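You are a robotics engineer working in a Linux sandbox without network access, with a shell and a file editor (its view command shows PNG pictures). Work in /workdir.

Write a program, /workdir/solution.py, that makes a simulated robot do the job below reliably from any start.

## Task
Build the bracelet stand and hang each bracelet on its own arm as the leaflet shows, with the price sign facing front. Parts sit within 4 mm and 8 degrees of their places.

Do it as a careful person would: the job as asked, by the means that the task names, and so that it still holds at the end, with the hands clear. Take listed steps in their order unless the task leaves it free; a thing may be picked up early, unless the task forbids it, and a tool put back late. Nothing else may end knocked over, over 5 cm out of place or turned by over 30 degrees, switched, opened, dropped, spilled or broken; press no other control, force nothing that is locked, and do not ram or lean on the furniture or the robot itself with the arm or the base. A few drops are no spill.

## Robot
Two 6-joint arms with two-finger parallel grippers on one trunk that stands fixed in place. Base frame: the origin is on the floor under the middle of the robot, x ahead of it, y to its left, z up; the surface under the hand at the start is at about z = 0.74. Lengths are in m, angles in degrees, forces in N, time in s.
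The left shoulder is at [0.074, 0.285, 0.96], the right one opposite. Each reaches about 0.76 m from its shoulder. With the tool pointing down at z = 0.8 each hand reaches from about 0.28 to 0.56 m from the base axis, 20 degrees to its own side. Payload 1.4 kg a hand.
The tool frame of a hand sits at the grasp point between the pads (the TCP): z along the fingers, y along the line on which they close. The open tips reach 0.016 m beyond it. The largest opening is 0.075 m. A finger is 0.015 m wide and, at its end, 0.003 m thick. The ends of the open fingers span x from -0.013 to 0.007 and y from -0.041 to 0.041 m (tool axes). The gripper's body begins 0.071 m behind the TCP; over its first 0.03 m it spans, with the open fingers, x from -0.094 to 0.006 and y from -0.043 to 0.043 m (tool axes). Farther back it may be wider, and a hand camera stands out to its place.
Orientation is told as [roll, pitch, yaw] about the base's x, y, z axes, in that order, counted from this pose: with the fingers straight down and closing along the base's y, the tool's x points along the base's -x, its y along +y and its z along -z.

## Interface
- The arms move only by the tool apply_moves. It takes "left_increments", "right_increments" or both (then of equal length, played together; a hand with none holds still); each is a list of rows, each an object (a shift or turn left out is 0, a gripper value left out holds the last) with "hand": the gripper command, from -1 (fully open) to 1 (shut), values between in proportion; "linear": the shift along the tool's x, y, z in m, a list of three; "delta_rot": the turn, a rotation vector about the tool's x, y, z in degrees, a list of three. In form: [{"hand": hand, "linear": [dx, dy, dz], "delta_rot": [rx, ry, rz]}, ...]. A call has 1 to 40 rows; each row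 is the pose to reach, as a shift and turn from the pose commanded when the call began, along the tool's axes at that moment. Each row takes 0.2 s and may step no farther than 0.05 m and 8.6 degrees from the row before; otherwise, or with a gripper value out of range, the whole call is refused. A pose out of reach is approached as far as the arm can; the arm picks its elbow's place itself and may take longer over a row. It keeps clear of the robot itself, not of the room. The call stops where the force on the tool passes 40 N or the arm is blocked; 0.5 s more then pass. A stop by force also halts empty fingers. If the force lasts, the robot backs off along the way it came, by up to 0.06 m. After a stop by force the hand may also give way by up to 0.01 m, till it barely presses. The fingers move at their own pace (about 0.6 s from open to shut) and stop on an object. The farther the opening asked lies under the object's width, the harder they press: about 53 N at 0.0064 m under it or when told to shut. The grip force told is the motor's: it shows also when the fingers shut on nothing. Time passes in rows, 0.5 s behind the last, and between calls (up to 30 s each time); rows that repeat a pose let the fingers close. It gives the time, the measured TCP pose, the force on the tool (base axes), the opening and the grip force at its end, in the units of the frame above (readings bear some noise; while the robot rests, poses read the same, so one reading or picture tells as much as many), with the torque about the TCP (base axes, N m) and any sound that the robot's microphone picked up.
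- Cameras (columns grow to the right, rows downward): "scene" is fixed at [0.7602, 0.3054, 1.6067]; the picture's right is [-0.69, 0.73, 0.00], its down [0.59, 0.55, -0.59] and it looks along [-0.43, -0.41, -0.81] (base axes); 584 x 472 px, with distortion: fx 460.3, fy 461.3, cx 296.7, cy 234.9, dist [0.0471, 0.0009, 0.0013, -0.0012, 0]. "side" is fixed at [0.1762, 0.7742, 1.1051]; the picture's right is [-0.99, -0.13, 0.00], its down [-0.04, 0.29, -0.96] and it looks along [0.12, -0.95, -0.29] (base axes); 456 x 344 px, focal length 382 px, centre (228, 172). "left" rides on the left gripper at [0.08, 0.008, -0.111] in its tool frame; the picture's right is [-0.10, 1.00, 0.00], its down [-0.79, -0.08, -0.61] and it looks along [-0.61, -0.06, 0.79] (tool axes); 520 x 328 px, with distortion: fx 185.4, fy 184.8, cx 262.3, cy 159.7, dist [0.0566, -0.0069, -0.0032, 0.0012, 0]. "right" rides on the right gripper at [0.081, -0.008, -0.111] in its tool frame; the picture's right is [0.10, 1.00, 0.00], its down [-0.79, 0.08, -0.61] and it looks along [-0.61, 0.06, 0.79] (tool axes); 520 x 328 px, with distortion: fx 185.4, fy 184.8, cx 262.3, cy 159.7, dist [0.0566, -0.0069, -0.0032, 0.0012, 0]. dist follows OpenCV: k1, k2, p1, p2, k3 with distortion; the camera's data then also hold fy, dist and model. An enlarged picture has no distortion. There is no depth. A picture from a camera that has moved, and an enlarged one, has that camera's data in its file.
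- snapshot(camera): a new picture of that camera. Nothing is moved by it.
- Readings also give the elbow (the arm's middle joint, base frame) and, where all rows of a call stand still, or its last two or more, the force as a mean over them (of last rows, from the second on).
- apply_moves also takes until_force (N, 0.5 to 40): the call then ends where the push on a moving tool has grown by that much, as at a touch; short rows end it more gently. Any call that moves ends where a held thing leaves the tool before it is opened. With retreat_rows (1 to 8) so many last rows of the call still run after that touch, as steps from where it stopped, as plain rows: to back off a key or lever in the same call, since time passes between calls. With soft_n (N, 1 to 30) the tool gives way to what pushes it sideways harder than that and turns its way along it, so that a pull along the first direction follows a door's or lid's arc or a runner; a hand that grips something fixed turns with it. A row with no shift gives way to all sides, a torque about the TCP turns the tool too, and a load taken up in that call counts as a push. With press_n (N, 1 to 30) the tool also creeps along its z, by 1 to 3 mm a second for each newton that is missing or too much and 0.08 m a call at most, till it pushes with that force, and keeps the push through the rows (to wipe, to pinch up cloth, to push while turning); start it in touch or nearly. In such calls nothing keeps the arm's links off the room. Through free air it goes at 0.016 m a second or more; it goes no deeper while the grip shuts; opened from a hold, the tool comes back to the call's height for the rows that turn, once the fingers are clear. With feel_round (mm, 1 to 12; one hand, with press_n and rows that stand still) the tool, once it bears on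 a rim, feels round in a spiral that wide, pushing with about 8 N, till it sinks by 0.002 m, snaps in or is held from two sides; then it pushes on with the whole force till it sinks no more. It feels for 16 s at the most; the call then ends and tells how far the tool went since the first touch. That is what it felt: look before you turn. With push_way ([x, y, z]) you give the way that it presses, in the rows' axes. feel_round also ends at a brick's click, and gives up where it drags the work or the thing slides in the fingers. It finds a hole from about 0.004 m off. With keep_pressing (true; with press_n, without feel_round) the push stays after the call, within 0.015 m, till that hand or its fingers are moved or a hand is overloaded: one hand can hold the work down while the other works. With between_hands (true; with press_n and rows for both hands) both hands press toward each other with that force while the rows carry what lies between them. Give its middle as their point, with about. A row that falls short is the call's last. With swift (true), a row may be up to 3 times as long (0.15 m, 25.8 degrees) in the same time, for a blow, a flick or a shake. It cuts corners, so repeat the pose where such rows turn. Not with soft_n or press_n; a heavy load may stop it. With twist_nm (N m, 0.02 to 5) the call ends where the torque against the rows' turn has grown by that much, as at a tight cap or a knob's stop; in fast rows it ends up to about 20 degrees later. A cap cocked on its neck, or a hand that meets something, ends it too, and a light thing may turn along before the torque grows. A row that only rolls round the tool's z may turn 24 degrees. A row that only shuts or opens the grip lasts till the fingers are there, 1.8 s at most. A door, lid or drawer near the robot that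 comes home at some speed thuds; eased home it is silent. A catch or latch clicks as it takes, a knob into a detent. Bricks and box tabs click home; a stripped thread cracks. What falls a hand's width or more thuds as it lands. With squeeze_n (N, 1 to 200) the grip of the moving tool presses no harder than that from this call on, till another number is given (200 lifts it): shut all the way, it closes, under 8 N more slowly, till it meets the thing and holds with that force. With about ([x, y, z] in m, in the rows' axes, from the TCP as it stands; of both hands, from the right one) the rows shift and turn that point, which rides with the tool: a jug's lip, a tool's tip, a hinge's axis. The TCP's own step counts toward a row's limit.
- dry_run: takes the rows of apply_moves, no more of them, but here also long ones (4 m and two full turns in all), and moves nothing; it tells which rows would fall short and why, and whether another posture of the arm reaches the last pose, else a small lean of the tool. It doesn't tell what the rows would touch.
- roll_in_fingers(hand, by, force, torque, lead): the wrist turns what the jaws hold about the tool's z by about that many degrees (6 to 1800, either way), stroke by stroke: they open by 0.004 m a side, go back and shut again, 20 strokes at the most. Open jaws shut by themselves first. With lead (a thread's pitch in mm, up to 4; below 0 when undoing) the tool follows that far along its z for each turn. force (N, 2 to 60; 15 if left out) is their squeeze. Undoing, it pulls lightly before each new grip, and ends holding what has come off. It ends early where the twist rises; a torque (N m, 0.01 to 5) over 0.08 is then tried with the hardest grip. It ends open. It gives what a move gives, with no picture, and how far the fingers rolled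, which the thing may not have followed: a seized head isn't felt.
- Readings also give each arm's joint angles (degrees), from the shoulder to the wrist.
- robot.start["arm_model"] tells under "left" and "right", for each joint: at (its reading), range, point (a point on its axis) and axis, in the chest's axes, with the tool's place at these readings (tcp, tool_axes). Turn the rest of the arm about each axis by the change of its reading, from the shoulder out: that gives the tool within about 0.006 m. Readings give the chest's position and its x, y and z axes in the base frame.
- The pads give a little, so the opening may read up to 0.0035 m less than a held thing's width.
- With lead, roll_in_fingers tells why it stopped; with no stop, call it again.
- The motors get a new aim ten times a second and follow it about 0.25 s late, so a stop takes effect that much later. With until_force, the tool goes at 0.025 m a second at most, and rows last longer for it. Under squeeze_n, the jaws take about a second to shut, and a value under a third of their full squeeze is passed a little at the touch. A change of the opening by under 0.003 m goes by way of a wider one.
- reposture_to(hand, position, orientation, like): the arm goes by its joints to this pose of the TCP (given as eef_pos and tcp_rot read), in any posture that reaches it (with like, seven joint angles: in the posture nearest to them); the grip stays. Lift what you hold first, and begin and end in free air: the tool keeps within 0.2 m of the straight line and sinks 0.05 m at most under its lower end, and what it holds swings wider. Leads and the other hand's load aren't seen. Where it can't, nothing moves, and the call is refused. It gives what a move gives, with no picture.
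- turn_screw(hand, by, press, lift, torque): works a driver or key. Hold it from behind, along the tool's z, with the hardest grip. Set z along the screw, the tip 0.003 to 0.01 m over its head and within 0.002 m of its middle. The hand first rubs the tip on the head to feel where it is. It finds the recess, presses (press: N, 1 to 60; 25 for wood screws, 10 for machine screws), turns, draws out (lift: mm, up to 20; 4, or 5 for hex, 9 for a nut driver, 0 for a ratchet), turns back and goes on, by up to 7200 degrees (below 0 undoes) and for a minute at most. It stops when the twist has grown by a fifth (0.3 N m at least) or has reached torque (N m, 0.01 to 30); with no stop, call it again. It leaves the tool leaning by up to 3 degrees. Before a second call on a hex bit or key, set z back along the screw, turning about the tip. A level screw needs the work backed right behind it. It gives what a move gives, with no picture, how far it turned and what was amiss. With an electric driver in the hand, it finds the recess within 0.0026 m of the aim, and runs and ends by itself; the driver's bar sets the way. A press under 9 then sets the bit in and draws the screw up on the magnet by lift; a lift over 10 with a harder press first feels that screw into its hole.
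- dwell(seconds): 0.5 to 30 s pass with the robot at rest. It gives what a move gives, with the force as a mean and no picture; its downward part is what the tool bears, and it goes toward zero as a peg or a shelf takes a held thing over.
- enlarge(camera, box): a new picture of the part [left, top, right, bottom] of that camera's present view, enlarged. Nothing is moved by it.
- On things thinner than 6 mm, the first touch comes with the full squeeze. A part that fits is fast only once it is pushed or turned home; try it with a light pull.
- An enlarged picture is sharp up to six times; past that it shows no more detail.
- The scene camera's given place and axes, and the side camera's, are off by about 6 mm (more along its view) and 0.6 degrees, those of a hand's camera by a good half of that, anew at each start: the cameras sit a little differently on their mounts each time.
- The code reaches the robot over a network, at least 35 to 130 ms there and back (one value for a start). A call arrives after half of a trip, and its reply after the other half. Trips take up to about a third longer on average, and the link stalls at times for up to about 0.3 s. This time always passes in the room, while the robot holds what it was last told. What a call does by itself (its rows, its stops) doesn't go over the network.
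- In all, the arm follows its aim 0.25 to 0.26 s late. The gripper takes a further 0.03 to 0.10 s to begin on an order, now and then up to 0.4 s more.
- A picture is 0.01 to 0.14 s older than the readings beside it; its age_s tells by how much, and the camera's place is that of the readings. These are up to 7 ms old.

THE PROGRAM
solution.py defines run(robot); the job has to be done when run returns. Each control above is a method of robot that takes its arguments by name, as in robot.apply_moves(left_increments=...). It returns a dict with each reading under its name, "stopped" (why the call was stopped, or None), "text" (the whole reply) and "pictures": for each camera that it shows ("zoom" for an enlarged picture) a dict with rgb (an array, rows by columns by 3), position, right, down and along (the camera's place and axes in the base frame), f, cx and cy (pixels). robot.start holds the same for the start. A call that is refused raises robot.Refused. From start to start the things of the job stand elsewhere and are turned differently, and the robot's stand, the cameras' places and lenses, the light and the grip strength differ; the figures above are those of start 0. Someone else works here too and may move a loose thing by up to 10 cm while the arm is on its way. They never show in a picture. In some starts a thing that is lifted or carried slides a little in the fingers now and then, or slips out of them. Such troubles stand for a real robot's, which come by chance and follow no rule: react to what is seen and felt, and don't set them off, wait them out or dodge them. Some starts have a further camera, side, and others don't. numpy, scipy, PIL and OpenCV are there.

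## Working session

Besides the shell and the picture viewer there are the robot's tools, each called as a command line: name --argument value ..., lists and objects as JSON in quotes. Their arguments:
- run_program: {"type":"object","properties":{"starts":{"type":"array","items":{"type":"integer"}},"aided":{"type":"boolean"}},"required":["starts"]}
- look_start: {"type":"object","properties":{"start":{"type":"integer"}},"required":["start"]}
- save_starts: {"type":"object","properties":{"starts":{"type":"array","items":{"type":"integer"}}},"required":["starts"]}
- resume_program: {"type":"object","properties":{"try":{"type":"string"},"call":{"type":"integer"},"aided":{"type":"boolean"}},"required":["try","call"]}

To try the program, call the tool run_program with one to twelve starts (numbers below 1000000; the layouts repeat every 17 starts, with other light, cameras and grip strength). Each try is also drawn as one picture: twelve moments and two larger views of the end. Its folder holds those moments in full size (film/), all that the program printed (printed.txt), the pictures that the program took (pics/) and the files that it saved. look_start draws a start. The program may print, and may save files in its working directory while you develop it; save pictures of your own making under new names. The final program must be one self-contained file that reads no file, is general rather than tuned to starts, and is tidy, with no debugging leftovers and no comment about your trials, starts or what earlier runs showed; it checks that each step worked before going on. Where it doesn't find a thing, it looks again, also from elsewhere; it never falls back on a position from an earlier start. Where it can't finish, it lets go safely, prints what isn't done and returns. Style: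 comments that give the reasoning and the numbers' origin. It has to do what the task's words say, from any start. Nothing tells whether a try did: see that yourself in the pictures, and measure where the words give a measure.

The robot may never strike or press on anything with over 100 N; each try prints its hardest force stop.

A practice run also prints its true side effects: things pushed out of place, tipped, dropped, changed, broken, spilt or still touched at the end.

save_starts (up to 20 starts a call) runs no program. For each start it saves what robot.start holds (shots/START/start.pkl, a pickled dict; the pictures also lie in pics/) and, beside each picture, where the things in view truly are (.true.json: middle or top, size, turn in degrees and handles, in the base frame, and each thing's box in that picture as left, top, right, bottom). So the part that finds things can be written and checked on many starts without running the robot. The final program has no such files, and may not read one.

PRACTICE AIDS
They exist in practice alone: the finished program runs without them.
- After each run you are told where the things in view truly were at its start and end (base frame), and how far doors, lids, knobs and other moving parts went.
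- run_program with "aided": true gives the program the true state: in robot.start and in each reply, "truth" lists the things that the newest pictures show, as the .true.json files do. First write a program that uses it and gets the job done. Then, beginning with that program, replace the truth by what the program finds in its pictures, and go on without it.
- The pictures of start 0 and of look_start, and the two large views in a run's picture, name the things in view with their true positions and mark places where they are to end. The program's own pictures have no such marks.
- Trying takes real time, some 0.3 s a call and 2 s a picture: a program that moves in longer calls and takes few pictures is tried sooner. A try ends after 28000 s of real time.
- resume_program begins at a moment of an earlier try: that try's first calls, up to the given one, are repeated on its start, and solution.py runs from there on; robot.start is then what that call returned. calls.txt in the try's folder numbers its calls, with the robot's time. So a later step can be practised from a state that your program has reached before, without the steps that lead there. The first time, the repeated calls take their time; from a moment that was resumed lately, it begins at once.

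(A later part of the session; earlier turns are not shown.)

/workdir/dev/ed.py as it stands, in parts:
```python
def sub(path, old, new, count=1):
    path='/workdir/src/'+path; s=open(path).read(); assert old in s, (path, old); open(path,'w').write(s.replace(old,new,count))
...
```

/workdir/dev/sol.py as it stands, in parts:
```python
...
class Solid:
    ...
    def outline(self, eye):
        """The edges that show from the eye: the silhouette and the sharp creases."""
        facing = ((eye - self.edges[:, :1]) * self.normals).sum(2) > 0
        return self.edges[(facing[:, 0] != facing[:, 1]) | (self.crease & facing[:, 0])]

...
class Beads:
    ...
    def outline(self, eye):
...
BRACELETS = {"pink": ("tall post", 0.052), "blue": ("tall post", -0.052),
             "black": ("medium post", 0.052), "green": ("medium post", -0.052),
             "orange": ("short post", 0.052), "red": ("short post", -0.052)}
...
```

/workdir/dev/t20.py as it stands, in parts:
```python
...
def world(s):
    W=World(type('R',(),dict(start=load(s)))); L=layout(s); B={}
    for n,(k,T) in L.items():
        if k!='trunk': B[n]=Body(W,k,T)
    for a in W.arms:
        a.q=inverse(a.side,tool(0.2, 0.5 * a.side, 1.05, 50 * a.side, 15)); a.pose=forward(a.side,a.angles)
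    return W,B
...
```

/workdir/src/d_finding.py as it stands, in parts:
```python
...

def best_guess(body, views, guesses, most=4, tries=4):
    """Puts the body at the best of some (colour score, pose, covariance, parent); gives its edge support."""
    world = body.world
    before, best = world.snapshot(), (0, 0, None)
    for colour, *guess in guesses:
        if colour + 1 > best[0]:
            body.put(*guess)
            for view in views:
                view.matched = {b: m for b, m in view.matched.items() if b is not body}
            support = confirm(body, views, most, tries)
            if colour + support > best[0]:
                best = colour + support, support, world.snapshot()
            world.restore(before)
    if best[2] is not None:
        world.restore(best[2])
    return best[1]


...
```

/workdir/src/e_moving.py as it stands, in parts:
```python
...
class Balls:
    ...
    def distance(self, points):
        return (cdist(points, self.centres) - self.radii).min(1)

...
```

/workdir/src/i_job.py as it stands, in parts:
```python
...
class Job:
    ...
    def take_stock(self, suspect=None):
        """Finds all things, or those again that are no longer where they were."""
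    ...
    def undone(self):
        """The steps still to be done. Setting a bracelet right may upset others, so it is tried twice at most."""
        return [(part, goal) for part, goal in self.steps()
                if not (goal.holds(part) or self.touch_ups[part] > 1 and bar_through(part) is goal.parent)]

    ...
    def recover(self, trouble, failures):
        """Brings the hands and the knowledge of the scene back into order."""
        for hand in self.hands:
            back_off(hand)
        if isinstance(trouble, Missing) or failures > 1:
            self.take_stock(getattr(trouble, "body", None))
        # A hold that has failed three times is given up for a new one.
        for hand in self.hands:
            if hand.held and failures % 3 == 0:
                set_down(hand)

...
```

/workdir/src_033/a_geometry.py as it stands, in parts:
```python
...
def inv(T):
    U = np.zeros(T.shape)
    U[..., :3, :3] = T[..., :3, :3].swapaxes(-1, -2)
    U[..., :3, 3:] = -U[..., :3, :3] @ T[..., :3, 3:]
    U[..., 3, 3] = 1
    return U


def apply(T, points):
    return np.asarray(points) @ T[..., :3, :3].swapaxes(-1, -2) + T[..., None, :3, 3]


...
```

```bash
cd /workdir; cat src/c_world.py
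```

```text
# ------------------------------------------------------------------------------------ what is where

class Node:
    """A pose that the filter estimates, relative to a parent node or to the robot's base."""

    def __init__(self, world, local, covariance, parent=None):
        self.world, self.local, self.parent = world, local, parent
        self.index = world.enter(self, covariance)

    @property
    def pose(self):
        return self.local if self.parent is None else self.parent.pose @ self.local

    def jacobian(self):
        """How the state's errors move this node, as a twist in the base frame."""
        J = self.world.zeros() if self.parent is None else self.parent.jacobian()
        J[:, self.index] += adjoint(self.pose)
        return J

    def correct(self, step):
        self.local = self.local @ from_twist(step[self.index])

    def loosen(self, covariance):
        self.world.P[self.index, self.index] += covariance

    def attach(self, parent):
        """Lets the node ride on another parent from now on, keeping all that is known of its pose."""
        pose, J = self.pose, self.jacobian()
        if parent is not None:
            J -= parent.jacobian()
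        self.world.replace(self.index, adjoint(inv(pose)) @ J)
        self.parent, self.local = parent, pose if parent is None else inv(parent.pose) @ pose

    def reframe(self, turn):
        """Counts the pose in a frame so turned, which a symmetric shape allows."""
        J = self.world.zeros()
        J[:, self.index] = adjoint(inv(turn))
        self.world.replace(self.index, J)
        self.local = self.local @ turn

    def put(self, local, covariance, parent=None):
        """Forgets the pose and starts anew from this one."""
        self.world.replace(self.index, self.world.zeros())
        self.parent, self.local = parent, local
        self.loosen(covariance)

    def relative(self, other):
        """Jacobian of this node's pose against another's, in this node's axes."""
        return adjoint(inv(self.pose)) @ (self.jacobian() - other.jacobian())


class Body(Node):
    """A thing of the scene. give is the covariance of the shift that a nudge or a slip might cause."""
    # A body whose place is not known is kept far overhead, out of sight and out of the way.
    NOWHERE = at(z=10)

    def __init__(self, world, kind, local=NOWHERE):
        super().__init__(world, local, spread(0, 0))
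        self.kind, self.shape, self.give, self.fallen = kind, SHAPES[kind], spread(0, 0), False
        world.bodies.append(self)

    @property
    def lost(self):
        return self.pose[2, 3] > 5

    @property
    def bears(self):
        return any(b.parent is self for b in self.world.bodies)

    @property
    def root(self):
        return self.parent.root if isinstance(self.parent, Body) else self

    @property
    def obstacle(self):
        """Shape and pose to keep clear of. The least touch turns a bracelet that hangs, so it counts as thicker."""
        return SHAPES["halo"] if self.kind in BRACELETS and isinstance(self.parent, Body) else self.shape, self.pose

    def reframe(self, turn):
        super().reframe(turn)
        self.give = adjoint(inv(turn)) @ self.give @ adjoint(inv(turn)).T

    def put(self, local, covariance, parent=None):
        super().put(local, covariance, parent)
        self.give = covariance


class Fingertip:
    """A finger as a thing to be seen: matching it ties the hand's camera to the pads."""
    shape, kind = SHAPES["fingertip"], "fingertip"

    def __init__(self, arm, sign):
        self.arm, self.sign = arm, sign

    @property
    def pose(self):
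        return self.arm.pose @ np.diag([1.0, self.sign, 1, 1]) @ at(y=self.arm.opening / 2)

    def relative(self, other):
        mirror = np.diag([1.0, self.sign, 1, self.sign, 1, self.sign])
        frame = self.arm.pose @ at(y=self.sign * self.arm.opening / 2)
        return mirror @ adjoint(inv(frame)) @ (self.arm.jacobian() - other.jacobian())


class Arm:
    """An arm as the filter sees it: true joint = reading + constant bias + wander - slack."""
    # In degrees, from pictures of a fixed thing in many postures: two standard deviations, how far a motor
    # can turn before its link follows, and how much of that slack is left after a move.
    BIAS = np.array([0.7, 1.3, 1.0, 2.0, 1.5, 2.5])
    WANDER = np.array([0.2, 0.25, 0.25, 0.35, 0.3, 0.25])
    FREE_PLAY = np.array([0.16, 0.06, 0.08, 0.1, 0.16, 0.16])
    BACKLASH = np.array([0.09, 0, 0, 0, 0.055, 0.07])

    def __init__(self, world, name, reading):
        self.world, self.name, self.side = world, name, SIDES[name]
        self.bias, self.wander, self.slack = np.zeros((3, 6))
        self.index = world.enter(self, np.diag(np.radians(np.r_[self.BIAS, self.WANDER]) ** 2))
        self.wander_index = slice(self.index.start + 6, self.index.stop)
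        self.q = self.seen_q = inverse(self.side, self.read_pose(reading))
        self.read(reading)
        self.held = None

    def read_pose(self, reading):
        roll, pitch, yaw = reading[self.name + "_tcp_rot"]
        return at(*reading[self.name + "_eef_pos"]) @ rz(yaw) @ ry(pitch) @ rx(roll) @ DOWN

    def read(self, reading):
        q = inverse(self.side, self.read_pose(reading))
        if not np.isnan(q).any():
            self.slack, self.q = np.clip(self.slack + q - self.q, -self.FREE_PLAY, self.FREE_PLAY), q
        self.opening = reading[self.name + "_grip_width"]
        self.grip_force = reading[self.name + "_grip_force"]
        self.wrench = np.r_[reading[self.name + "_wrist_force"], reading[self.name + "_moment"]]
        self.pose = forward(self.side, self.angles)

    def age(self):
        """Forgets as much of the wander as the arm's travel since the last picture warrants."""
        keep = np.exp(-0.5 * (norm(self.q - self.seen_q) / 30) ** 2)
        fresh = self.WANDER ** 2 * (1 - keep ** 2) + np.minimum(abs(self.q - self.seen_q) / 3, 0.04) ** 2
        P, i = self.world.P, self.wander_index
        P[i] *= keep
        P[:, i] *= keep
        P[i, i] += np.diag(fresh + 0.004 ** 2) * np.radians(1) ** 2
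        self.wander, self.seen_q = self.wander * keep, self.q
        self.pose = forward(self.side, self.angles)

    def loosen(self, share):
        self.world.P[self.wander_index, self.wander_index] += np.diag(np.radians(self.WANDER) ** 2) * share

    def jacobian(self):
        J = self.world.zeros()
        J[:, self.index] = np.tile(jacobian(self.side, self.angles), 2)
        return J

    def correct(self, step):
        step = np.degrees(step[self.index])
        self.bias, self.wander = self.bias + step[:6], self.wander + step[6:]
        self.pose = forward(self.side, self.angles)

    @property
    def angles(self):
        return self.q + self.bias + self.wander - self.slack

    def balls(self):
        return arm_balls(self.side, self.angles, self.opening)


def camera_pose(picture):
    T = at(*picture["position"])
    u, _, v = np.linalg.svd(np.array([picture["right"], picture["down"], picture["along"]]).T)
    T[:3, :3] = u @ v
    return T


class World:
    """The Kalman filter over all nodes."""
    SIZE = 480

    def __init__(self, robot):
        self.robot, start = robot, robot.start
        self.P, self.owners = np.zeros((self.SIZE, self.SIZE)), [None] * self.SIZE
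        self.bodies, self.views = [], []
        self.arms = [Hand(self, name, start) for name in SIDES]
        self.cameras, self.lenses = {}, start["pictures"]
        # The mounts' errors are those that the robot's description gives, largest along the view.
        for name, arm in zip((*SIDES, "scene"), (*self.arms, None)):
            picture = start["pictures"][name]
            self.cameras[name] = (
                Node(self, camera_pose(picture), spread([0.006, 0.006, 0.012], 0.6)) if arm is None else
                Node(self, inv(arm.read_pose(start)) @ camera_pose(picture), spread([0.003, 0.003, 0.005], 0.4), arm))

    def call(self, control, **arguments):
        try:
            reply = getattr(self.robot, control)(**arguments)
        except self.robot.Refused as refusal:
            raise Trouble(f"{control} was refused: {refusal}") from refusal
        for arm in self.arms:
            if arm.name + "_eef_pos" in reply:
                arm.read(reply)
        return reply

    def zeros(self):
        return np.zeros((6, self.SIZE))

    def enter(self, owner, covariance):
        n = len(covariance)
        first = next(i for i in range(0, self.SIZE, 6) if not any(self.owners[i:i + n]))
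        index = slice(first, first + n)
        self.owners[index] = [owner] * n
        self.P[index, index] = covariance
        return index

    def remove(self, node):
        for body in self.bodies:
            if body.parent is node:
                body.attach(node.parent)
        for group in (self.bodies, self.views):
            if node in group:
                group.remove(node)
        self.replace(node.index, self.zeros())
        self.owners[node.index] = [None] * 6

    def replace(self, index, J):
        """Makes the errors at index equal to J times the present errors."""
        rows = J @ self.P
        self.P[index], self.P[:, index] = rows, rows.T
        self.P[index, index] = rows @ J.T

    def update(self, A, S, solution, H):
        """Takes in a fit of the quantities A @ state, which had the prior S and gained the information H."""
        PA = self.P @ A.T
        step = PA @ np.linalg.solve(S, solution)
        self.P -= PA @ np.linalg.solve(np.eye(len(S)) + H @ S, H) @ PA.T
        self.P = (self.P + self.P.T) / 2
        for owner in dict.fromkeys(self.owners):
            if owner is not None:
                owner.correct(step)

    def constrain(self, node, other, local, covariance):
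        """Takes in that a node has about this pose in the frame of another."""
        A = node.relative(other)
        S, H = A @ self.P @ A.T + 1e-14 * np.eye(6), np.linalg.inv(covariance)
        miss = to_twist(inv(node.pose) @ other.pose @ local)
        self.update(A, S, S @ np.linalg.solve(S + covariance, miss), H)

    def snapshot(self):
        return self.P.copy(), [(owner, dict(vars(owner))) for owner in dict.fromkeys(self.owners) if owner]

    def restore(self, snapshot):
        self.P = snapshot[0].copy()
        for owner, state in snapshot[1]:
            vars(owner).update(state)

    def doubt(self, node, other):
        """Covariance of a node's pose against another's."""
        A = node.relative(other)
        return A @ self.P @ A.T


# ------------------------------------------------------------------------------------------ pictures

class View(Node):
    """An undistorted picture. Taken off its camera, it stays in the filter and serves for things found later."""

    def __init__(self, world, name, picture):
        for arm in world.arms:
            arm.age()
        camera = world.cameras[name]
        super().__init__(world, EYE, spread(0.0001, 0.015), camera)
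        self.name, self.matched = name, {}
        self.rgb, self.f = np.ascontiguousarray(picture["rgb"]), picture["f"]
        self.centre = np.array([picture["cx"], picture["cy"]])
        self.size = np.array(self.rgb.shape[1::-1])
        # The arms as they stood, in the camera's frame; another arm's place is known less well.
        to_camera, self.blinds, balls = inv(self.pose), [], []
        for arm in world.arms:
            own = camera.parent is arm
            self.blinds += [(SHAPES["finger"], to_camera @ Fingertip(arm, sign).pose, 0.0012 if own else 0.003)
                            for sign in (1, -1)] + [(SHAPES["palm"], to_camera @ arm.pose, 0.003)]
            if not own:
                balls.append(np.c_[apply(to_camera, arm.balls()), RADII][:PALM.start + 7])
        self.blinds.append((SHAPES["trunk"], to_camera, 0.006))
        self.balls = np.vstack(balls)
        world.views.append(self)

    def pixels(self, points):
        return points[..., :2] / np.maximum(points[..., 2:], 1e-3) * self.f + self.centre

    def shows(self, points, things, robot=True):
        """Whether points in the camera's frame are in the picture, with no (shape, pose, grow) before them."""
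        u = self.pixels(points)
        index = np.flatnonzero((points[:, 2] > 0.02) & (u > 3).all(1) & (u < self.size - 4).all(1))
        if robot:
            index = index[~behind_balls(points[index], np.zeros(3), self.balls[:, :3], self.balls[:, 3])]
        for shape, T, grow in things + self.blinds * robot:
            back = inv(T)
            index = index[~shape.hides(apply(back, points[index]), back[:3, 3], grow)]
        shown = np.zeros(len(points), bool)
        shown[index] = True
        return shown

    def trace(self, shape, T, things, robot=True):
        """Points 4 pixels apart on a shape's visible edges: in its frame, in the picture, and their normals."""
        edges = shape.outline(inv(T)[:3, 3])
        seen = apply(T, edges)
        depths = np.maximum(seen[:, :2, 2], 0.03).prod(1)
        lengths = norm(np.cross(seen[:, 0], seen[:, 1]), axis=1) / depths * self.f / 4
        ends = np.cumsum(lengths)
        marks = np.arange(0.5, lengths.sum())
        i = np.searchsorted(ends, marks)
        points = edges[i, 1] + ((ends[i] - marks) / lengths[i])[:, None] * (edges[i, 0] - edges[i, 1])
        shown = self.shows(apply(T, points), things + [(shape, T, -2e-4)], robot)
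        points, i = points[shown], i[shown]
        u = self.pixels(apply(T, points))
        along = self.pixels(apply(T, points + 1e-3 * (edges[i, 1] - edges[i, 0]))) - u
        normals = along[:, ::-1] * [-1, 1] / (norm(along, axis=1)[:, None] + 1e-12)
        outward = (normals * (u - self.pixels(seen[i, 2]))).sum(1, keepdims=True) > 0
        return points, u, np.where(outward, normals, -normals)

    def edges_near(self, u, normals, reach, dark):
        """Offsets and weights of the five strongest edges along each normal; if dark, only out of black."""
        steps = np.arange(-reach - 2, reach + 2.1, 0.5)
        across = u[:, None] + steps[:, None] * normals[:, None]
        along = (normals[:, ::-1] * [-1, 1])[:, None]
        profile = sum(cv2.remap(self.rgb, (across + k * along).astype(np.float32), None, cv2.INTER_LINEAR,
                                borderMode=cv2.BORDER_REPLICATE).astype(np.float32) for k in (-1.3, 0, 1.3))
        profile = np.log(profile / 3 + 20)
        slope = 2 * gaussian_filter1d(profile, 1.4, axis=1, order=1, mode="nearest")
        g = norm(slope, axis=2)
        if dark:
            g *= (slope.sum(2) > 0) & (np.roll(profile[..., 0], 6, 1) < np.log(125))
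        peaks = np.where((g[:, 1:-1] > g[:, :-2]) & (g[:, 1:-1] >= g[:, 2:]), g[:, 1:-1], 0)
        rows, i = np.arange(len(g))[:, None], np.argsort(-peaks, 1)[:, :5]
        a, b, c = g[rows, i], g[rows, i + 1], g[rows, i + 2]
        strength = peaks[rows, i] ** 2
        # Wood grain and noise stay under some 5 % a pixel.
        return steps[i + 1] + 0.25 * np.clip((a - c) / (a - 2 * b + c - 1e-9), -2, 2), strength / (strength + 0.06 ** 2)

    @cached_property
    def clear(self):
        """Mask of the pixels that the robot leaves free, and the table's points under every third pixel."""
        u = np.stack(np.meshgrid(*[np.arange(1, n, 3) for n in self.size]), -1)
        rays = np.c_[(u.reshape(-1, 2) - self.centre) / self.f, np.ones(u.size // 2)]
        points = rays * np.clip((TABLE - self.pose[2, 3]) / np.minimum(rays @ self.pose[2, :3], -1e-3), 0, 2)[:, None]
        return self.shows(points, []).reshape(u.shape[:2]), apply(self.pose, points).reshape(*u.shape[:2], 3)

    @cached_property
    def paints(self):
        """For each paint, how likely each pixel shows it (0 to 255)."""
        free, ground = self.clear
        levels = np.log(cv2.GaussianBlur(self.rgb, (0, 0), 0.6).astype(np.float32) + 8)
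        # Most of the work area is bare table, whose colour tells the exposure and the cast.
        work = free & (abs(ground[..., 0] - 0.5) < 0.19) & (abs(ground[..., 1] + 0.05) < 0.6)
        sample = levels[1::3, 1::3][work if work.sum() > 50 else free]
        redness = sample[:, 0] - sample[:, 1]
        yellow = (redness < 0.33) & (sample[:, 1] - sample[:, 2] > 0.17) & (sample[:, 1] > np.median(sample[:, 1]) - 0.1)
        levels -= np.median(sample[yellow] if yellow.sum() > 20 else sample, 0)
        light, red, blue = levels.mean(2), levels[..., 0] - levels[..., 1], levels[..., 2] - levels[..., 1]
        odds = {}
        for paint, l, r, b, r_slope, b_slope, *sigmas in PAINTS:
            sl, sr, sb = (1.25 * x + 0.006 for x in sigmas)
            d = light - l
            far = (d / sl) ** 2 + ((red - r - r_slope * d) / sr) ** 2 + ((blue - b - b_slope * d) / sb) ** 2
            odds[paint] = odds.get(paint, 0) + (1 + far / 5) ** -4 / (sl * sr * sb)
        total = sum(odds.values()) + 0.3
        return {paint: (255 * p / total).astype(np.uint8) for paint, p in odds.items()}

    def covers(self, body):
        """Mask of the pixels that a body covers, a little widened."""
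        mask = np.zeros(self.rgb.shape[:2], np.uint8)
        for piece in (p for solid in body.shape.solids for p in solid.pieces):
            corners = apply(inv(self.pose) @ body.pose, piece)
            if corners[:, 2].min() > 0.02:
                cv2.fillConvexPoly(mask, cv2.convexHull(self.pixels(corners).round().astype(np.int32)), 1)
        return cv2.dilate(mask, np.ones((5, 5), np.uint8)) > 0


# Colours against the table's, as logarithms, measured under many lights: brightness, red over green,
# blue over green, how the last two change with brightness, and the three standard deviations.
PAINTS = [("table", 0.00, 0.00, 0.00, -0.12, 0.20, 0.11, 0.02, 0.04),
          ("wood", -0.84, 0.30, -0.22, -0.18, 0.34, 0.32, 0.04, 0.07),
          ("wood", -0.38, 0.23, -0.05, -0.18, 0.35, 0.17, 0.03, 0.05),
          ("linen", 0.12, -0.08, 0.20, -0.14, 0.19, 0.18, 0.02, 0.03),
          ("tray", -0.44, 0.11, -0.03, -0.17, 0.29, 0.28, 0.03, 0.07),
          ("dark", -0.72, 0.09, 0.14, -0.17, 0.40, 0.25, 0.03, 0.06),
          ("pink", -0.30, 0.32, 0.38, -0.16, 0.21, 0.28, 0.06, 0.11),
          ("orange", -0.65, 0.33, -0.59, -0.16, 0.52, 0.32, 0.05, 0.21),
          ("green", -0.73, -0.59, -0.26, -0.03, 0.34, 0.27, 0.20, 0.07),
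          ("blue", -0.73, -0.30, 0.94, -0.16, -0.04, 0.30, 0.12, 0.16),
          ("red", -0.87, 0.78, 0.09, -0.39, 0.31, 0.34, 0.19, 0.12),
          ("black", -1.25, 0.01, 0.17, -0.14, 0.14, 0.40, 0.07, 0.15)]


class Match:
    """Fits the poses of some bodies to the edges in one view, within what the filter allows.

    Each body has seven unknowns: its twist against the camera, and by how many pixels its outline is
    too wide. The last keeps blur and rounded corners from being read as a change of distance.
    support is the share of each outline that lies on an edge, length its number of points. weakest is
    that share among the points that tell of one motion, for the worst motion: a post that has slid along
    itself still has most of its outline on edges, but not its ends.
    """

    def __init__(self, view, bodies, tries=1, enough=0.85):
        world = view.world
        self.view, self.bodies = view, bodies
        to_camera = inv(view.pose)
        self.poses = [to_camera @ b.pose for b in bodies]
        self.others = [(b.shape, to_camera @ b.pose, 0.0015) for b in world.bodies if b not in bodies]
        self.A = np.vstack([np.vstack([b.relative(view), np.zeros(world.SIZE)]) for b in bodies])
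        # No shape is true to better than some 0.1 mm (a finger's slopes to some degrees), and no picture
        # to better than a part of a pixel.
        noise = []
        for body, T in zip(bodies, self.poses):
            pixel = norm(T[:3, 3]) / view.f
            shift = 1e-4 + 0.3 * pixel
            tilt = 0.04 if isinstance(body, Fingertip) else shift / body.shape.radius
            noise += [shift] * 3 + [tilt] * 3 + [0.3 + 1.2e-4 / pixel]
        self.S = self.A @ world.P @ self.A.T + np.diag(noise) ** 2
        self.prior = np.linalg.inv(self.S)
        best = None
        # A fit from afar may catch on the wrong edges, so a poor one is tried again from other guesses.
        for attempt in range(tries):
            self.x = np.linalg.cholesky(self.S) @ RANDOM.normal(size=len(self.S)) * (attempt > 0)
            self.support, self.weakest, self.length = np.zeros((3, len(bodies)))
            self.blur = 0
            for narrow in (0.5 if attempt else 1, 0.25, 0):
                self.sweep(narrow)
            merit = self.score - 0.003 * self.x @ self.prior @ self.x
            if best is None or merit > best[0]:
                best = merit, self.x, self.H, self.support, self.weakest, self.length
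            if best[0] > enough or self.blur < 1.5:
                break
        _, self.x, self.H, self.support, self.weakest, self.length = best

    @property
    def quality(self):
        return 0.6 * self.support + 0.4 * self.weakest

    @property
    def score(self):
        return self.quality @ self.length / (self.length.sum() + 4)

    def moved(self, k):
        return self.poses[k] @ from_twist(self.x[7 * k:7 * k + 6])

    def slopes(self, T, points, normals):
        """Pixels of the points, and how a twist and a widening move them along their normals."""
        c = apply(T, points)
        g = (np.c_[normals, -(normals * c[:, :2]).sum(1) / c[:, 2]] * self.view.f / c[:, 2:]) @ T[:3, :3]
        return self.view.pixels(c), np.c_[g, np.cross(points, g), np.ones(len(g))]

    def sweep(self, narrow):
        """Finds the edges near the present outlines and settles on them, from coarse to fine."""
        view, found = self.view, {}
        things = [(b.shape, self.moved(k), -2e-4) for k, b in enumerate(self.bodies)]
        for k, body in enumerate(self.bodies):
            T, block, tip = things[k][1], slice(7 * k, 7 * k + 7), isinstance(body, Fingertip)
            points, u, normals = view.trace(body.shape, T, self.others + things[:k] + things[k + 1:], not tip)
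            keep = points[:, 2] > -0.012 if tip else np.ones(len(points), bool)
            self.length[k], self.support[k], self.weakest[k] = keep.sum(), 0, 0
            if keep.sum() >= 8:
                points, u, normals = points[keep], u[keep], normals[keep]
                J = self.slopes(T, points, normals)[1]
                sigma = np.clip(narrow * np.sqrt(((J @ self.S[block, block]) * J).sum(1).mean()), 1.0, 14)
                found[k] = (points, u, normals, sigma, *view.edges_near(u, normals, int(2.5 * sigma) + 1, tip))
                self.blur = max(self.blur, sigma)
        for share in np.linspace(1, 0, 6):
            self.H, pull = 0 * self.S, np.zeros(len(self.S))
            for k, (points, u, normals, sigma, offsets, weights) in found.items():
                block, width = slice(7 * k, 7 * k + 7), max(0.7, 1.3 * sigma * 0.35 ** (1 - share))
                now, J = self.slopes(self.moved(k), points, normals)
                misses = offsets - (((now - u) * normals).sum(1) + self.x[7 * k + 6])[:, None]
                w = weights * np.exp(-0.5 * (misses / width) ** 2)
                total = w.sum(1)
                trust = total / (total + 0.3)
                if not share:
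                    self.rate(k, J[:, :6], trust > 0.35)
                # Neighbouring points err alike, so each counts as less sharp than it is.
                Jw = J.T * trust / (1.5 * width) ** 2
                self.H[block, block], pull[block] = Jw @ J, Jw @ ((w * misses).sum(1) / (total + 1e-9))
            self.x = self.x + np.linalg.solve(self.H + self.prior, pull - self.prior @ self.x)

    def rate(self, k, J, on):
        # Two points' worth of trust is given to every motion, so that one which barely shows doesn't count.
        scale = self.view.f / norm(apply(self.poses[k], [self.bodies[k].shape.middle]))
        floor = 2 * np.diag(np.repeat([scale, scale * self.bodies[k].shape.radius], 3) ** 2)
        self.support[k] = on.mean()
        self.weakest[k] = eigh(J[on].T @ J[on] + floor, J.T @ J + floor, eigvals_only=True)[0]

    def commit(self):
        self.view.world.update(self.A, self.S, self.x, self.H)
        self.view.matched = {**self.view.matched, **dict(zip(self.bodies, zip(self.support, self.weakest, self.length)))}
```

```bash
cd /workdir; ls runs/036_start80/film runs/036_start80/pics | head -60; sed -n 45,85p runs/036_start80/calls.txt | cut -c1-100
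```

```text
runs/036_start80/film:
00_0s.png
01_33s.png
02_54s.png
03_85s.png
04_124s.png
05_159s.png
06_194s.png
07_268s.png
08_342s.png
09_432s.png
10_520s.png
11_619s.png

runs/036_start80/pics:
000_left.json
000_left.png
000_right.json
000_right.png
000_scene.json
000_scene.png
000_side.json
000_side.png
002_zoom.json
002_zoom.png
006_zoom.json
006_zoom.png
012_zoom.json
012_zoom.png
014_zoom.json
014_zoom.png
017_zoom.json
017_zoom.png
020_zoom.json
020_zoom.png
022_zoom.json
022_zoom.png
026_zoom.json
026_zoom.png
032_zoom.json
032_zoom.png
034_zoom.json
034_zoom.png
037_zoom.json
037_zoom.png
040_zoom.json
040_zoom.png
042_zoom.json
042_zoom.png
046_zoom.json
046_zoom.png
049_zoom.json
049_zoom.png
052_zoom.json
052_zoom.png
054_zoom.json
054_zoom.png
057_zoom.json
057_zoom.png
062_zoom.json
45 120.2 s apply_moves
46 124.0 s apply_moves
47 124.2 s enlarge
48 130.4 s apply_moves
49 131.6 s apply_moves
50 133.0 s apply_moves
51 134.0 s apply_moves
52 139.7 s apply_moves
53 140.7 s apply_moves
54 144.9 s apply_moves
55 145.0 s enlarge
56 149.5 s apply_moves
57 149.5 s enlarge
58 154.2 s apply_moves
59 154.3 s enlarge
60 159.4 s apply_moves
61 159.5 s enlarge
62 164.1 s apply_moves
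63 164.2 s enlarge
64 171.7 s apply_moves
65 172.9 s apply_moves
66 177.6 s apply_moves
67 177.7 s enlarge
68 182.4 s apply_moves
69 182.5 s enlarge
70 187.9 s apply_moves
71 188.0 s enlarge
72 193.7 s apply_moves
73 193.7 s enlarge
74 198.0 s apply_moves
75 198.1 s enlarge
76 203.1 s apply_moves
77 203.2 s enlarge
78 209.8 s apply_moves
79 220.1 s apply_moves
80 220.2 s enlarge
81 234.9 s apply_moves
82 235.9 s apply_moves
83 240.7 s apply_moves
84 240.8 s enlarge
85 245.1 s apply_moves
```

```bash
cd /workdir; python - <<'E'
import cv2,glob,numpy as np
fs=sorted(glob.glob('runs/036_start80/pics/*_zoom.png'))
print([f[-12:-9] for f in fs])
sel=[f for f in fs if 65<=int(f[-12:-9])<=100][:9]
print(sel)
ims=[cv2.imread(f) for f in sel]
print([i.shape for i in ims])
ims=[cv2.resize(i,(520,328)) for i in ims]
while len(ims)%3: ims.append(ims[0]*0)
cv2.imwrite('v/a.png',np.vstack([np.hstack(ims[i:i+3]) for i in range(0,len(ims),3)]))
E
```

```text
['002', '006', '012', '014', '017', '020', '022', '026', '032', '034', '037', '040', '042', '046', '049', '052', '054', '057', '062', '072', '075', '077', '080', '082', '087', '090', '092', '095', '097', '099', '103', '108', '110', '113', '115', '117', '122', '124', '127', '129', '131', '136', '139', '141', '143', '145', '150', '152', '154', '157', '159', '161', '167', '169', '171', '173', '176', '180', '182', '185', '187', '189', '191', '196', '198', '200', '202', '204', '207', '211', '213', '215', '218', '220', '222', '227', '229', '231', '233', '235', '237', '242', '244', '246', '248', '250', '253']
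['runs/036_start80/pics/072_zoom.png', 'runs/036_start80/pics/075_zoom.png', 'runs/036_start80/pics/077_zoom.png', 'runs/036_start80/pics/080_zoom.png', 'runs/036_start80/pics/082_zoom.png', 'runs/036_start80/pics/087_zoom.png', 'runs/036_start80/pics/090_zoom.png', 'runs/036_start80/pics/092_zoom.png', 'runs/036_start80/pics/095_zoom.png']
[(327, 520, 3), (327, 520, 3), (327, 520, 3), (327, 520, 3), (327, 520, 3), (327, 520, 3), (327, 520, 3), (327, 520, 3), (327, 520, 3)]
```

View /workdir/v/a.png

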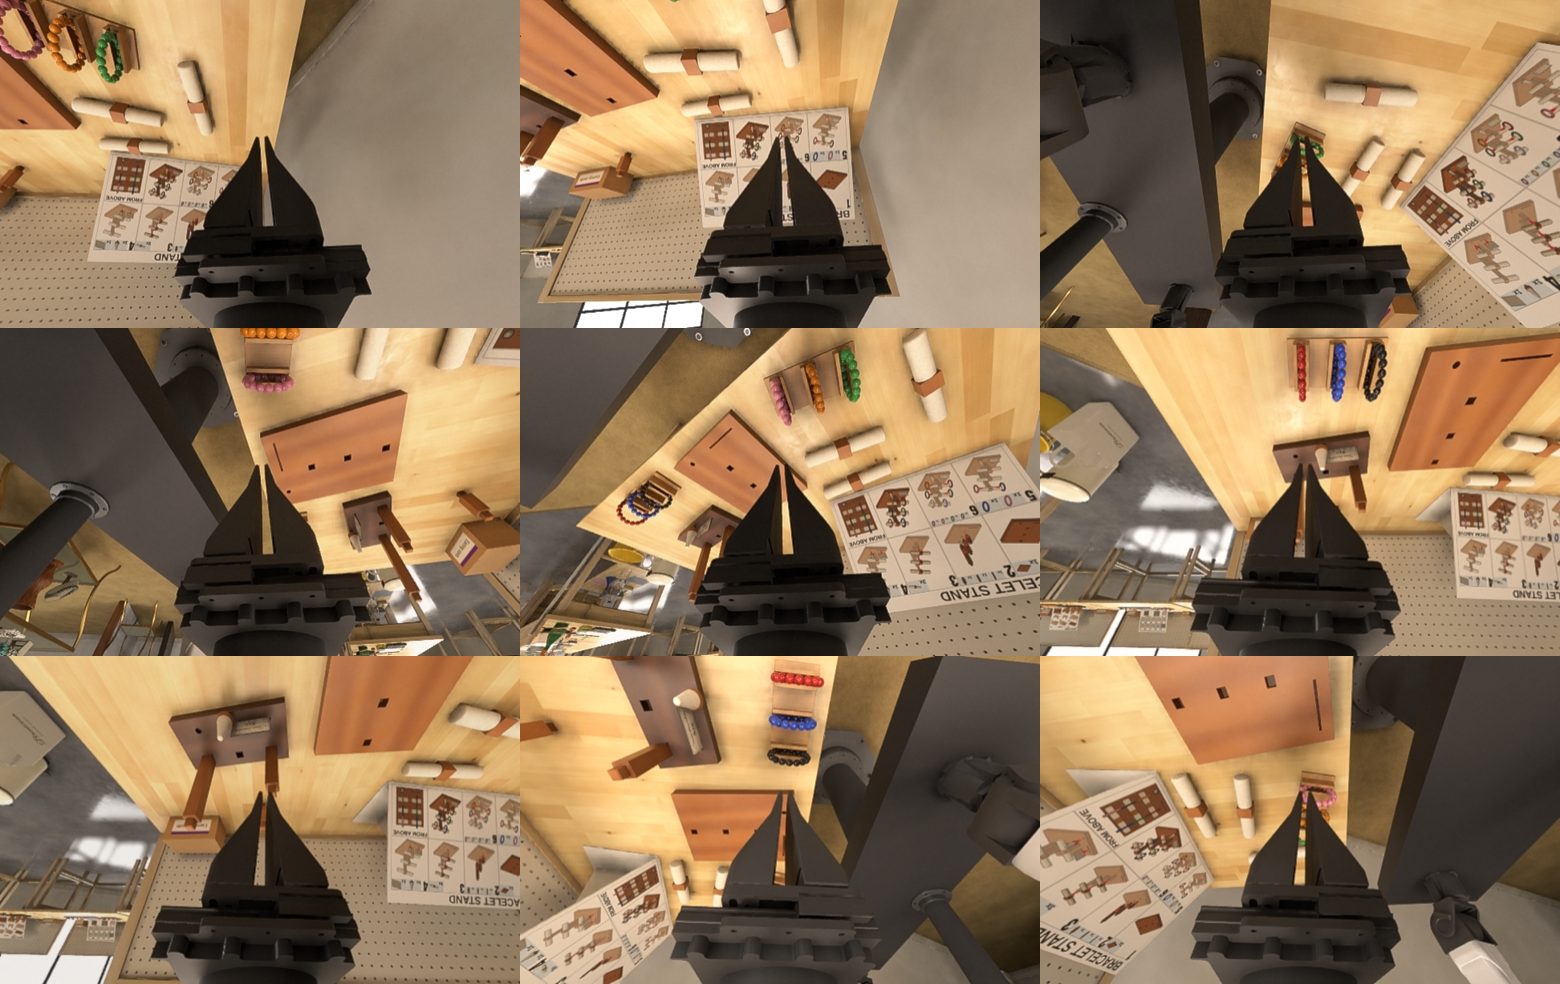

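```bash
cd /workdir; cp -r src src_036; python - <<'E'
import sys; sys.path.insert(0,'dev')
from ed import *
sub('d_finding.py','''def best_guess(body, views, guesses, most=4, tries=4):''','''def walled_in(body):
    """Whether a body would stand within a bracelet holder, whose many edges suit almost any outline."""
    middle, slots = apply(body.pose, [body.shape.middle]), [b for b in body.world.bodies if b.kind == "slot"]
    return body.kind not in BRACELETS and any(b.shape.distance(apply(inv(b.pose), middle))[0] < 0.015 for b in slots)


def best_guess(body, views, guesses, most=4, tries=4):''')
sub('d_finding.py','''            if colour + support > best[0]:
''','''            if colour + support > best[0] and not walled_in(body):
''')
sub('i_job.py','''        if isinstance(trouble, Missing) or failures > 1:
            self.take_stock(getattr(trouble, "body", None))
''','''        if isinstance(trouble, Missing):
            self.take_stock(trouble.body)
        elif failures > 1 or any(part.lost for part in self.handled):
            self.take_stock(next((part for part, _ in self.undone()), None))
''')
E
cat src/a_geometry.py | head -60; cat src/e_moving.py
```

```text
"""Builds the bracelet stand and hangs the bracelets as its leaflet shows.

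The arms know their own place only to some millimetres and degrees, and the joints of the stand leave
0.3 mm of play a side, so everything is done by sight:
  * One Kalman filter holds the poses of all things, the arms' joint errors and the cameras' mounts.
    Every picture corrects it by matching the edges of the things' known shapes.
  * A planner samples grasps that suit both the picking and the placing, and passes a part from hand
    to hand where no single grasp does.
  * The motion layer takes the joints' friction out of small moves.
Lengths are in metres and angles in degrees; only twists (shift, turn) hold radians.
"""
from collections import Counter, namedtuple
from contextlib import suppress
from functools import cached_property
from itertools import islice

import cv2
import numpy as np
from scipy.linalg import eigh
from scipy.ndimage import gaussian_filter1d, maximum_filter
from scipy.spatial import ConvexHull
from scipy.spatial.distance import cdist
from scipy.spatial.transform import Rotation

TABLE = 0.74
EYE, UP = np.eye(4), np.array([0, 0, 1.0])
RANDOM = np.random.default_rng(0)
norm, uniform, choice = np.linalg.norm, RANDOM.uniform, RANDOM.choice


class Trouble(Exception):
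    """A step did not work. The job looks at how things stand and tries again."""


class Missing(Trouble):
    """A thing may not be where it was thought to be."""

    def __init__(self, body, why="is not in its place"):
        super().__init__(f"the {body.kind} {why}")
        self.body = body


# ---------------------------------------------------------------------------------------------- poses
# A pose is a 4x4 matrix. These helpers also take arrays and then give stacks of poses.

def at(x=0.0, y=0.0, z=0.0):
    x, y, z = np.broadcast_arrays(x, y, z)
    T = np.empty(x.shape + (4, 4))
    T[...] = EYE
    T[..., 0, 3], T[..., 1, 3], T[..., 2, 3] = x, y, z
    return T


def turn(axis, degrees):
    a = np.radians(degrees)
    i, j = (axis + 1) % 3, (axis + 2) % 3
    T = at(np.zeros(np.shape(a)))
    T[..., i, i] = T[..., j, j] = np.cos(a)
    T[..., j, i] = np.sin(a)
    T[..., i, j] = -np.sin(a)


# --------------------------------------------------------------------------------------------- moving

class Balls:
    """Part of an arm as an obstacle for the other."""

    def __init__(self, centres, radii):
        self.centres, self.radii, self.middle = centres, radii, centres.mean(0)
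        self.radius = (norm(centres - self.middle, axis=1) + radii).max()

    def distance(self, points):
        return (cdist(points, self.centres) - self.radii).min(1)

    def hides(self, points, eye, grow):
        return behind_balls(points, eye, self.centres, self.radii + grow)


class Friction:
    """The band of leads (aim minus reading, degrees) in which an arm's joints stand still.

    Its middle and half width follow the gravity moment on each joint; the factors were fitted to some
    hundred small moves. A Kalman filter learns this arm's departures from them (12 numbers), the load's
    weight, and the twist by which the robot's commanded pose differs from the one on record here.
    """
    MASSES = {1: (0.9, [0, 0, 0.2]), 2: (0.8, [0.18, 0, 0.05]), 6: (1.0, [-0.044, 0, -0.11])}
    SAG = np.array([0, 0.33, 0.41, 0.2, 0, 0])
    HALF, PER_MOMENT = np.array([0.57, 0.26, 0.55, 0.8, 0.76, 0.8]), np.array([0, 1.72, 1.12, 3, 3, 0])
    # N m for each degree of lead.
    STIFFNESS = np.array([1.4, 1.4, 1.4, 0.17, 0.17, 0.17])

    def __init__(self, arm):
        self.arm, self.trim, self.P = arm, np.zeros(19), np.diag([0.08] * 6 + [0.12] * 6 + [0.0] * 7) ** 2

    def load(self, weight):
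        self.trim[12], self.P[12], self.P[:, 12] = weight, 0, 0
        self.P[12, 12] = (0.3 * weight) ** 2

    def lead(self, q, way):
        """The lead under which the joints move this way (0 for rest), and how it depends on the trim."""
        frames, J, held = links(self.arm.side, q), jacobian(self.arm.side, q), self.arm.held

        def moments(T, point):
            return J.T @ np.r_[UP, np.cross(apply(T, [point])[0], UP)]

        gravity = sum(mass * moments(frames[k], point) * (np.arange(6) <= k) for k, (mass, point) in self.MASSES.items())
        load = moments(frames[6] @ held.local, held.shape.middle) if held else np.zeros(6)
        H = np.c_[np.eye(6), np.diag(way), load / self.STIFFNESS, -57.3 * np.linalg.pinv(J, 0.002)]
        return self.SAG * gravity + way * (self.HALF + self.PER_MOMENT * abs(gravity)) + H @ self.trim, H

    def learn(self, q, way, lead, travel):
        """Takes in the leads that a free move ended with."""
        self.P[:12, :12] += np.eye(12) * (0.015 ** 2 + min(0.002 * norm(travel), 0.06) ** 2)
        expected, H = self.lead(q, way)
        # Each command is carried out with some 0.5 mm and 0.13 degrees of noise.
        spill = np.linalg.pinv(adjoint(inv(forward(self.arm.side, q))) @ jacobian(self.arm.side, q), 0.005) * 57.3
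        used = way != 0
        H, miss = H[used], (lead - expected)[used]
        S = H @ self.P @ H.T + (spill @ spread(0.0005, 0.13) @ spill.T + 0.07 ** 2 * np.eye(6))[used][:, used]
        if used.any() and miss @ np.linalg.solve(S, miss) < 30:
            gain = np.linalg.solve(S, H @ self.P).T
            self.trim, self.P = self.trim + gain @ miss, self.P - gain @ H @ self.P
            self.arm.command, self.trim[13:] = from_twist(self.trim[13:]) @ self.arm.command, 0


class Hand(Arm):
    """An arm under command. All poses and joint angles given to it are true ones, not readings."""
    # How far the hand moves for each degree of a joint, roughly.
    LEVER = np.radians([0.5, 0.5, 0.45, 0.27, 0.2, 0.12])

    def __init__(self, world, name, reading):
        super().__init__(world, name, reading)
        self.command, self.friction, self.width = self.read_pose(reading), Friction(self), 0

    @property
    def other(self):
        return next(arm for arm in self.world.arms if arm is not self)

    def load(self, part):
        self.held = part
        self.friction.load(part.shape.weight if part else 0)

    def grips(self):
        """Empty fingers shut to nothing; the thinnest part, the sign, keeps them over 1 mm apart."""
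        return self.opening > 0.0007

    def play(self, poses, grip=None, rehearse=False):
        """Commands these poses, a row each, with more rows where a step is over the robot's limits."""
        steps = [self.command]
        for pose in poses:
            last, twist = steps[-1], to_twist(inv(steps[-1]) @ pose)
            n = int(max(norm(twist[:3]) / 0.048, np.degrees(norm(twist[3:])) / 8.3)) + 1
            steps += [last @ from_twist(twist * i / n) for i in range(1, n + 1)]
        for first in range(1, len(steps), 40):
            twists = [to_twist(inv(self.command) @ pose) for pose in steps[first:first + 40]]
            rows = [{"linear": t[:3].tolist(), "delta_rot": np.degrees(t[3:]).tolist()} for t in twists]
            if grip is not None:
                rows[0]["hand"] = float(np.clip(1 - 2 * grip / FULL_OPEN, -1, 1))
            arguments = {self.name + "_increments": rows}
            if rehearse and "short by" in self.world.call("dry_run", **arguments)["text"]:
                raise Trouble(f"the {self.name} arm would meet the robot's body")
            reply = self.world.call("apply_moves", **arguments)
            self.command = self.command @ from_twist(twists[-1])
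            fault = reply["stopped"] or next((key for key in reply if "out of reach" in key), None)
            if fault:
                self.resume()
                raise Trouble(f"{self.name} arm: {fault}")

    def resume(self):
        """After a stop the command is known no more; it is near where the arm has come to rest."""
        self.command = forward(self.side, self.q + self.friction.lead(self.q, np.zeros(6))[0])
        J = jacobian(self.side, self.q) * np.radians(1)
        self.friction.P[13:, 13:] += J @ J.T

    def grip(self, opening):
        self.play([self.command] * 2, opening)

    def drive(self, path, push=None, grip=None):
        """Takes the joints through path, a row each, with their friction and backlash made up for.

        A move into touch has push: for each row the wrench (base axes, about the origin) to be exerted.
        """
        path = np.vstack([self.angles, path])
        # Each row aims ahead the way that its joint will go next. A joint with nowhere to go is let be.
        ways = np.zeros(path.shape)
        for k in range(len(path)):
            ahead = np.vstack([path[k + 1:] - path[k], np.zeros(6)])
            moves = abs(ahead) > 0.04
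            ways[k] = np.where(moves.any(0), np.sign(ahead[moves.argmax(0), range(6)]), ways[k - 1] * (k > 0))
        readings = path - self.bias - self.wander + np.where(ways, self.BACKLASH * ways, self.slack)
        aims = readings + [self.friction.lead(q, way)[0] for q, way in zip(readings, ways)]
        if push is not None:
            aims[1:] += [jacobian(self.side, q).T @ w / Friction.STIFFNESS for q, w in zip(path[1:], push)]
        start = self.q
        # The joints get time to take up the slack and to arrive; then the lead is taken off, lest they creep.
        rest = readings[-1] + self.friction.lead(readings[-1], np.zeros(6))[0]
        easing = np.linspace(aims[-1], rest, 2 if push is None else 2 + int(norm(push[-1][:3]) / 4))
        # Near its own body the robot is asked first, since a move that it cuts short loses the command.
        near = arm_room(arm_balls(self.side, aims, self.opening), [(SHAPES["trunk"], EYE)], 0).min() < 0.02
        self.play(forward(self.side, np.vstack([aims[0], aims, aims[-1], easing])), grip, near or headroom(aims).min() < 0)
        moved = (ways[-1] != 0) & ((ways[-1] * (self.q - start) > 0.1) | (np.ptp(readings, axis=0) > 1))
        self.slack = np.where(moved, self.BACKLASH * ways[-1], self.slack)
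        self.pose = forward(self.side, self.angles)
        if push is None:
            self.friction.learn(self.q, ways[-1], aims[-1] - self.q, self.q - start)

    def reach(self, poses):
        q = inverse(self.side, poses)
        if (headroom(q) < -2).any():
            raise Trouble(f"{self.name} arm: pose out of reach")
        return q

    def slide(self, *poses, step=0.004, press=None, point=UP, way=-UP):
        """Moves straight from pose to pose. In touch, a point of the load presses one way with so many N."""
        path = self.reach(np.vstack([line(a, b, step) for a, b in zip((self.pose,) + poses, poses)]))
        if press is None:
            return self.drive(path)
        # The force builds up by 2 N a row.
        path = np.vstack([path] + [path[-1]] * int(press / 2))
        self.drive(path, np.outer(np.minimum(2 + 2 * np.arange(len(path)), press), np.r_[way, np.cross(point, way)]))

    def withdraw(self, pose):
        """Slides toward a pose for as far as the joints allow."""
        poses = line(self.pose, pose, 0.003)
        poses = poses[np.minimum.accumulate(headroom(inverse(self.side, poses))) > -1.9]
        if len(poses):
            self.slide(poses[-1])

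    def dip(self, q, tip):
        """The joint steps that lower a point of the tool's frame by a metre with the shoulder alone."""
        frames = links(self.side, q)
        return np.array([0, np.degrees(1 / apply(inv(frames[0] @ at(0.02)) @ frames[6], [tip])[0, 0]), 0, 0, 0, 0])

    def poised(self, goal, tip, height, askew):
        """The posture from which the shoulder alone, lowering tip by height, puts it where a goal pose has it.

        Wrist joints that are right within askew degrees are left as they stand.
        """
        q = self.reach(goal)
        q[3:] = np.where(abs(q - self.angles) > askew, q, self.angles)[3:]
        for _ in range(2):
            J, point = jacobian(self.side, q)[:, :3], apply(forward(self.side, q), [tip])[0]
            q[:3] += np.degrees(np.linalg.solve(J[:3] + np.cross(J[3:].T, point).T, apply(goal, [tip])[0] - point))
        return q - height * self.dip(q, tip)

    def line_up(self, posture, askew):
        """Nudges the joints to the angles that posture() gives; tells how many degrees the farthest went.

        A move of all joints ends 1 to 2 mm off, but a joint that is let be stays put. So each is nudged
        only while it reads wrong; 0.06 degrees of yaw or elbow are some 0.4 mm. A nudge has about that
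        much noise itself, so the demand is eased as they go on.
        """
        start, extra = self.q, np.zeros(6)
        for count in range(12):
            step, before = posture() - self.angles, self.q
            off = abs(step) > np.array([0.06, 0.45, 0.06, askew, askew, askew]) * (1 + count / 10)
            if not off.any():
                break
            self.drive([self.angles + off * (step + np.sign(step) * extra)])
            extra = np.where(off & (abs(self.q - before) < 0.02), extra + 0.04, 0)
            print("    nudge", (step * off * 100).round(), ((self.q - before) * 100).round())
        return abs(self.q - start).max()

    def lower(self, tip, by):
        path = self.angles + np.linspace(0, by, 2 + int(abs(by) / 0.002))[1:, None] * self.dip(self.angles, tip)
        self.drive(path, 0 * path)

    def obstacles(self, *without):
        """Everything that this arm must not touch. The other arm's links are given 15 mm more."""
        centres = self.other.balls()
        groups = (slice(0, 5), slice(5, PALM.start), PALM, FINGERS)
        return ([(SHAPES["trunk"], EYE)]
                + [b.obstacle for b in self.world.bodies if b not in without and b is not self.held]
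                + [(Balls(centres[g], RADII[g] + more), EYE) for g, more in zip(groups, (0.015, 0.015, 0.006, 0))])

    def room(self, q, obstacles, opening=None, loaded=True):
        """The least gap that the arm and its load keep in each of these postures."""
        points, radii = arm_balls(self.side, q, self.opening if opening is None else opening), RADII
        room = arm_room(points, obstacles)
        if loaded and self.held:
            balls = self.held.shape.balls
            load = apply(forward(self.side, q) @ self.held.local, balls[:, :3])
            own = norm(load[:, :, None] - points[:, None, :PALM.start - 4], axis=3) - radii[:PALM.start - 4]
            room = np.minimum(np.minimum(room, clearance(load, balls[:, 3], obstacles)), own.min((1, 2)) - 0.015)
        return room

    def between(self, a, b, step=0.008):
        return np.linspace(a, b, int(norm((b - a) * self.LEVER) / step) + 2)

    def route(self, goal, obstacles, opening, margin):
        """Corners of a way to the goal that keeps a margin, or near its ends what these allow; else None."""
        ends = np.array([self.angles, goal])
        hands, spare = forward(self.side, ends), self.room(ends, obstacles, opening) - 0.001

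        def free(a, b):
            q = self.between(a, b)
            distance, angle = gap(forward(self.side, q)[:, None], hands)
            need = np.minimum(spare + 12 * margin * (distance + angle / 600), margin).min(1)
            return all((self.room(q[k], obstacles, opening) >= need[k]).all() for k in (slice(0, None, 5), slice(None)))

        def onward(branch):
            pose = forward(self.side, branch[-1])
            size = choice([0.03, 0.08, 0.16])
            shift = size * (RANDOM.normal(0, 0.45, 3) + [0, 0, uniform()] - uniform() * pose[:3, 2])
            q = inverse(self.side, at(*shift) @ pose)
            return q + uniform() ** 2 * 3 * size * (ends.mean(0) - q + RANDOM.normal(0, 25, 6))

        if free(*ends):
            return list(ends)
        # Two trees grow from the ends, mostly upward and backward, till a straight way joins them.
        trees = [[[ends[0]]], [[ends[1]]]]
        for i in range(500):
            mine, theirs = trees[i % 2], trees[1 - i % 2]
            branch = mine[RANDOM.integers(len(mine))]
            q = onward(branch)
            if headroom(q) > 0 and free(branch[-1], q):
                mine.append(branch + [q])
                nearest = min(theirs, key=lambda b: norm((b[-1] - q) * self.LEVER) * uniform(1, 2))
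                if free(q, nearest[-1]):
                    corners = (mine[-1] + nearest[::-1])[::1 - 2 * (i % 2)]
                    way = [0]
                    while way[-1] < len(corners) - 1:
                        way.append(next(k for k in range(len(corners) - 1, way[-1], -1)
                                        if k == way[-1] + 1 or free(corners[way[-1]], corners[k])))
                    return [corners[k] for k in way]
        return None

    def travel(self, pose, grip=None, without=(), short=0.0):
        """Goes to a pose, or to so far short of it, round all obstacles: the nearer they are, the more slowly."""
        goal, obstacles = self.reach(pose), self.obstacles(*without)
        opening = self.opening if grip is None else grip
        corners = self.route(goal, obstacles, opening, 0.022) or self.route(goal, obstacles, opening, 0.008)
        if corners is None:
            raise Trouble(f"{self.name} arm: no free way")
        q = np.vstack([self.between(a, b, 0.003)[1:] for a, b in zip(corners, corners[1:])])
        q = q[:1 + np.flatnonzero(np.r_[True, gap(forward(self.side, q[1:]), pose)[0] >= short])[-1]]
        steps = norm(np.diff(np.vstack([corners[0], q]), axis=0) * self.LEVER, axis=1)
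        gone = np.cumsum(steps)
        pace = np.clip(1.5 * self.room(q, obstacles, opening) - 0.005, 0.005, 0.025 if self.held else 0.04)
        pace = np.minimum(pace, 0.004 + 0.5 * np.minimum(gone, gone[-1] - gone))
        pace = (pace + 0.4 * abs(gone[:, None] - gone)).min(1)
        rows = np.cumsum(steps / pace)
        marks = np.linspace(0, rows[-1], int(rows[-1]) + 2)[1:]
        self.drive(np.array([np.interp(marks, rows, column) for column in q.T]).T, grip=grip)

    def park(self):
        pose = tool(0.2, 0.5 * self.side, 1.05, 50 * self.side, 15)
        if gap(self.pose, pose)[0] > 0.04:
            self.travel(pose)
```

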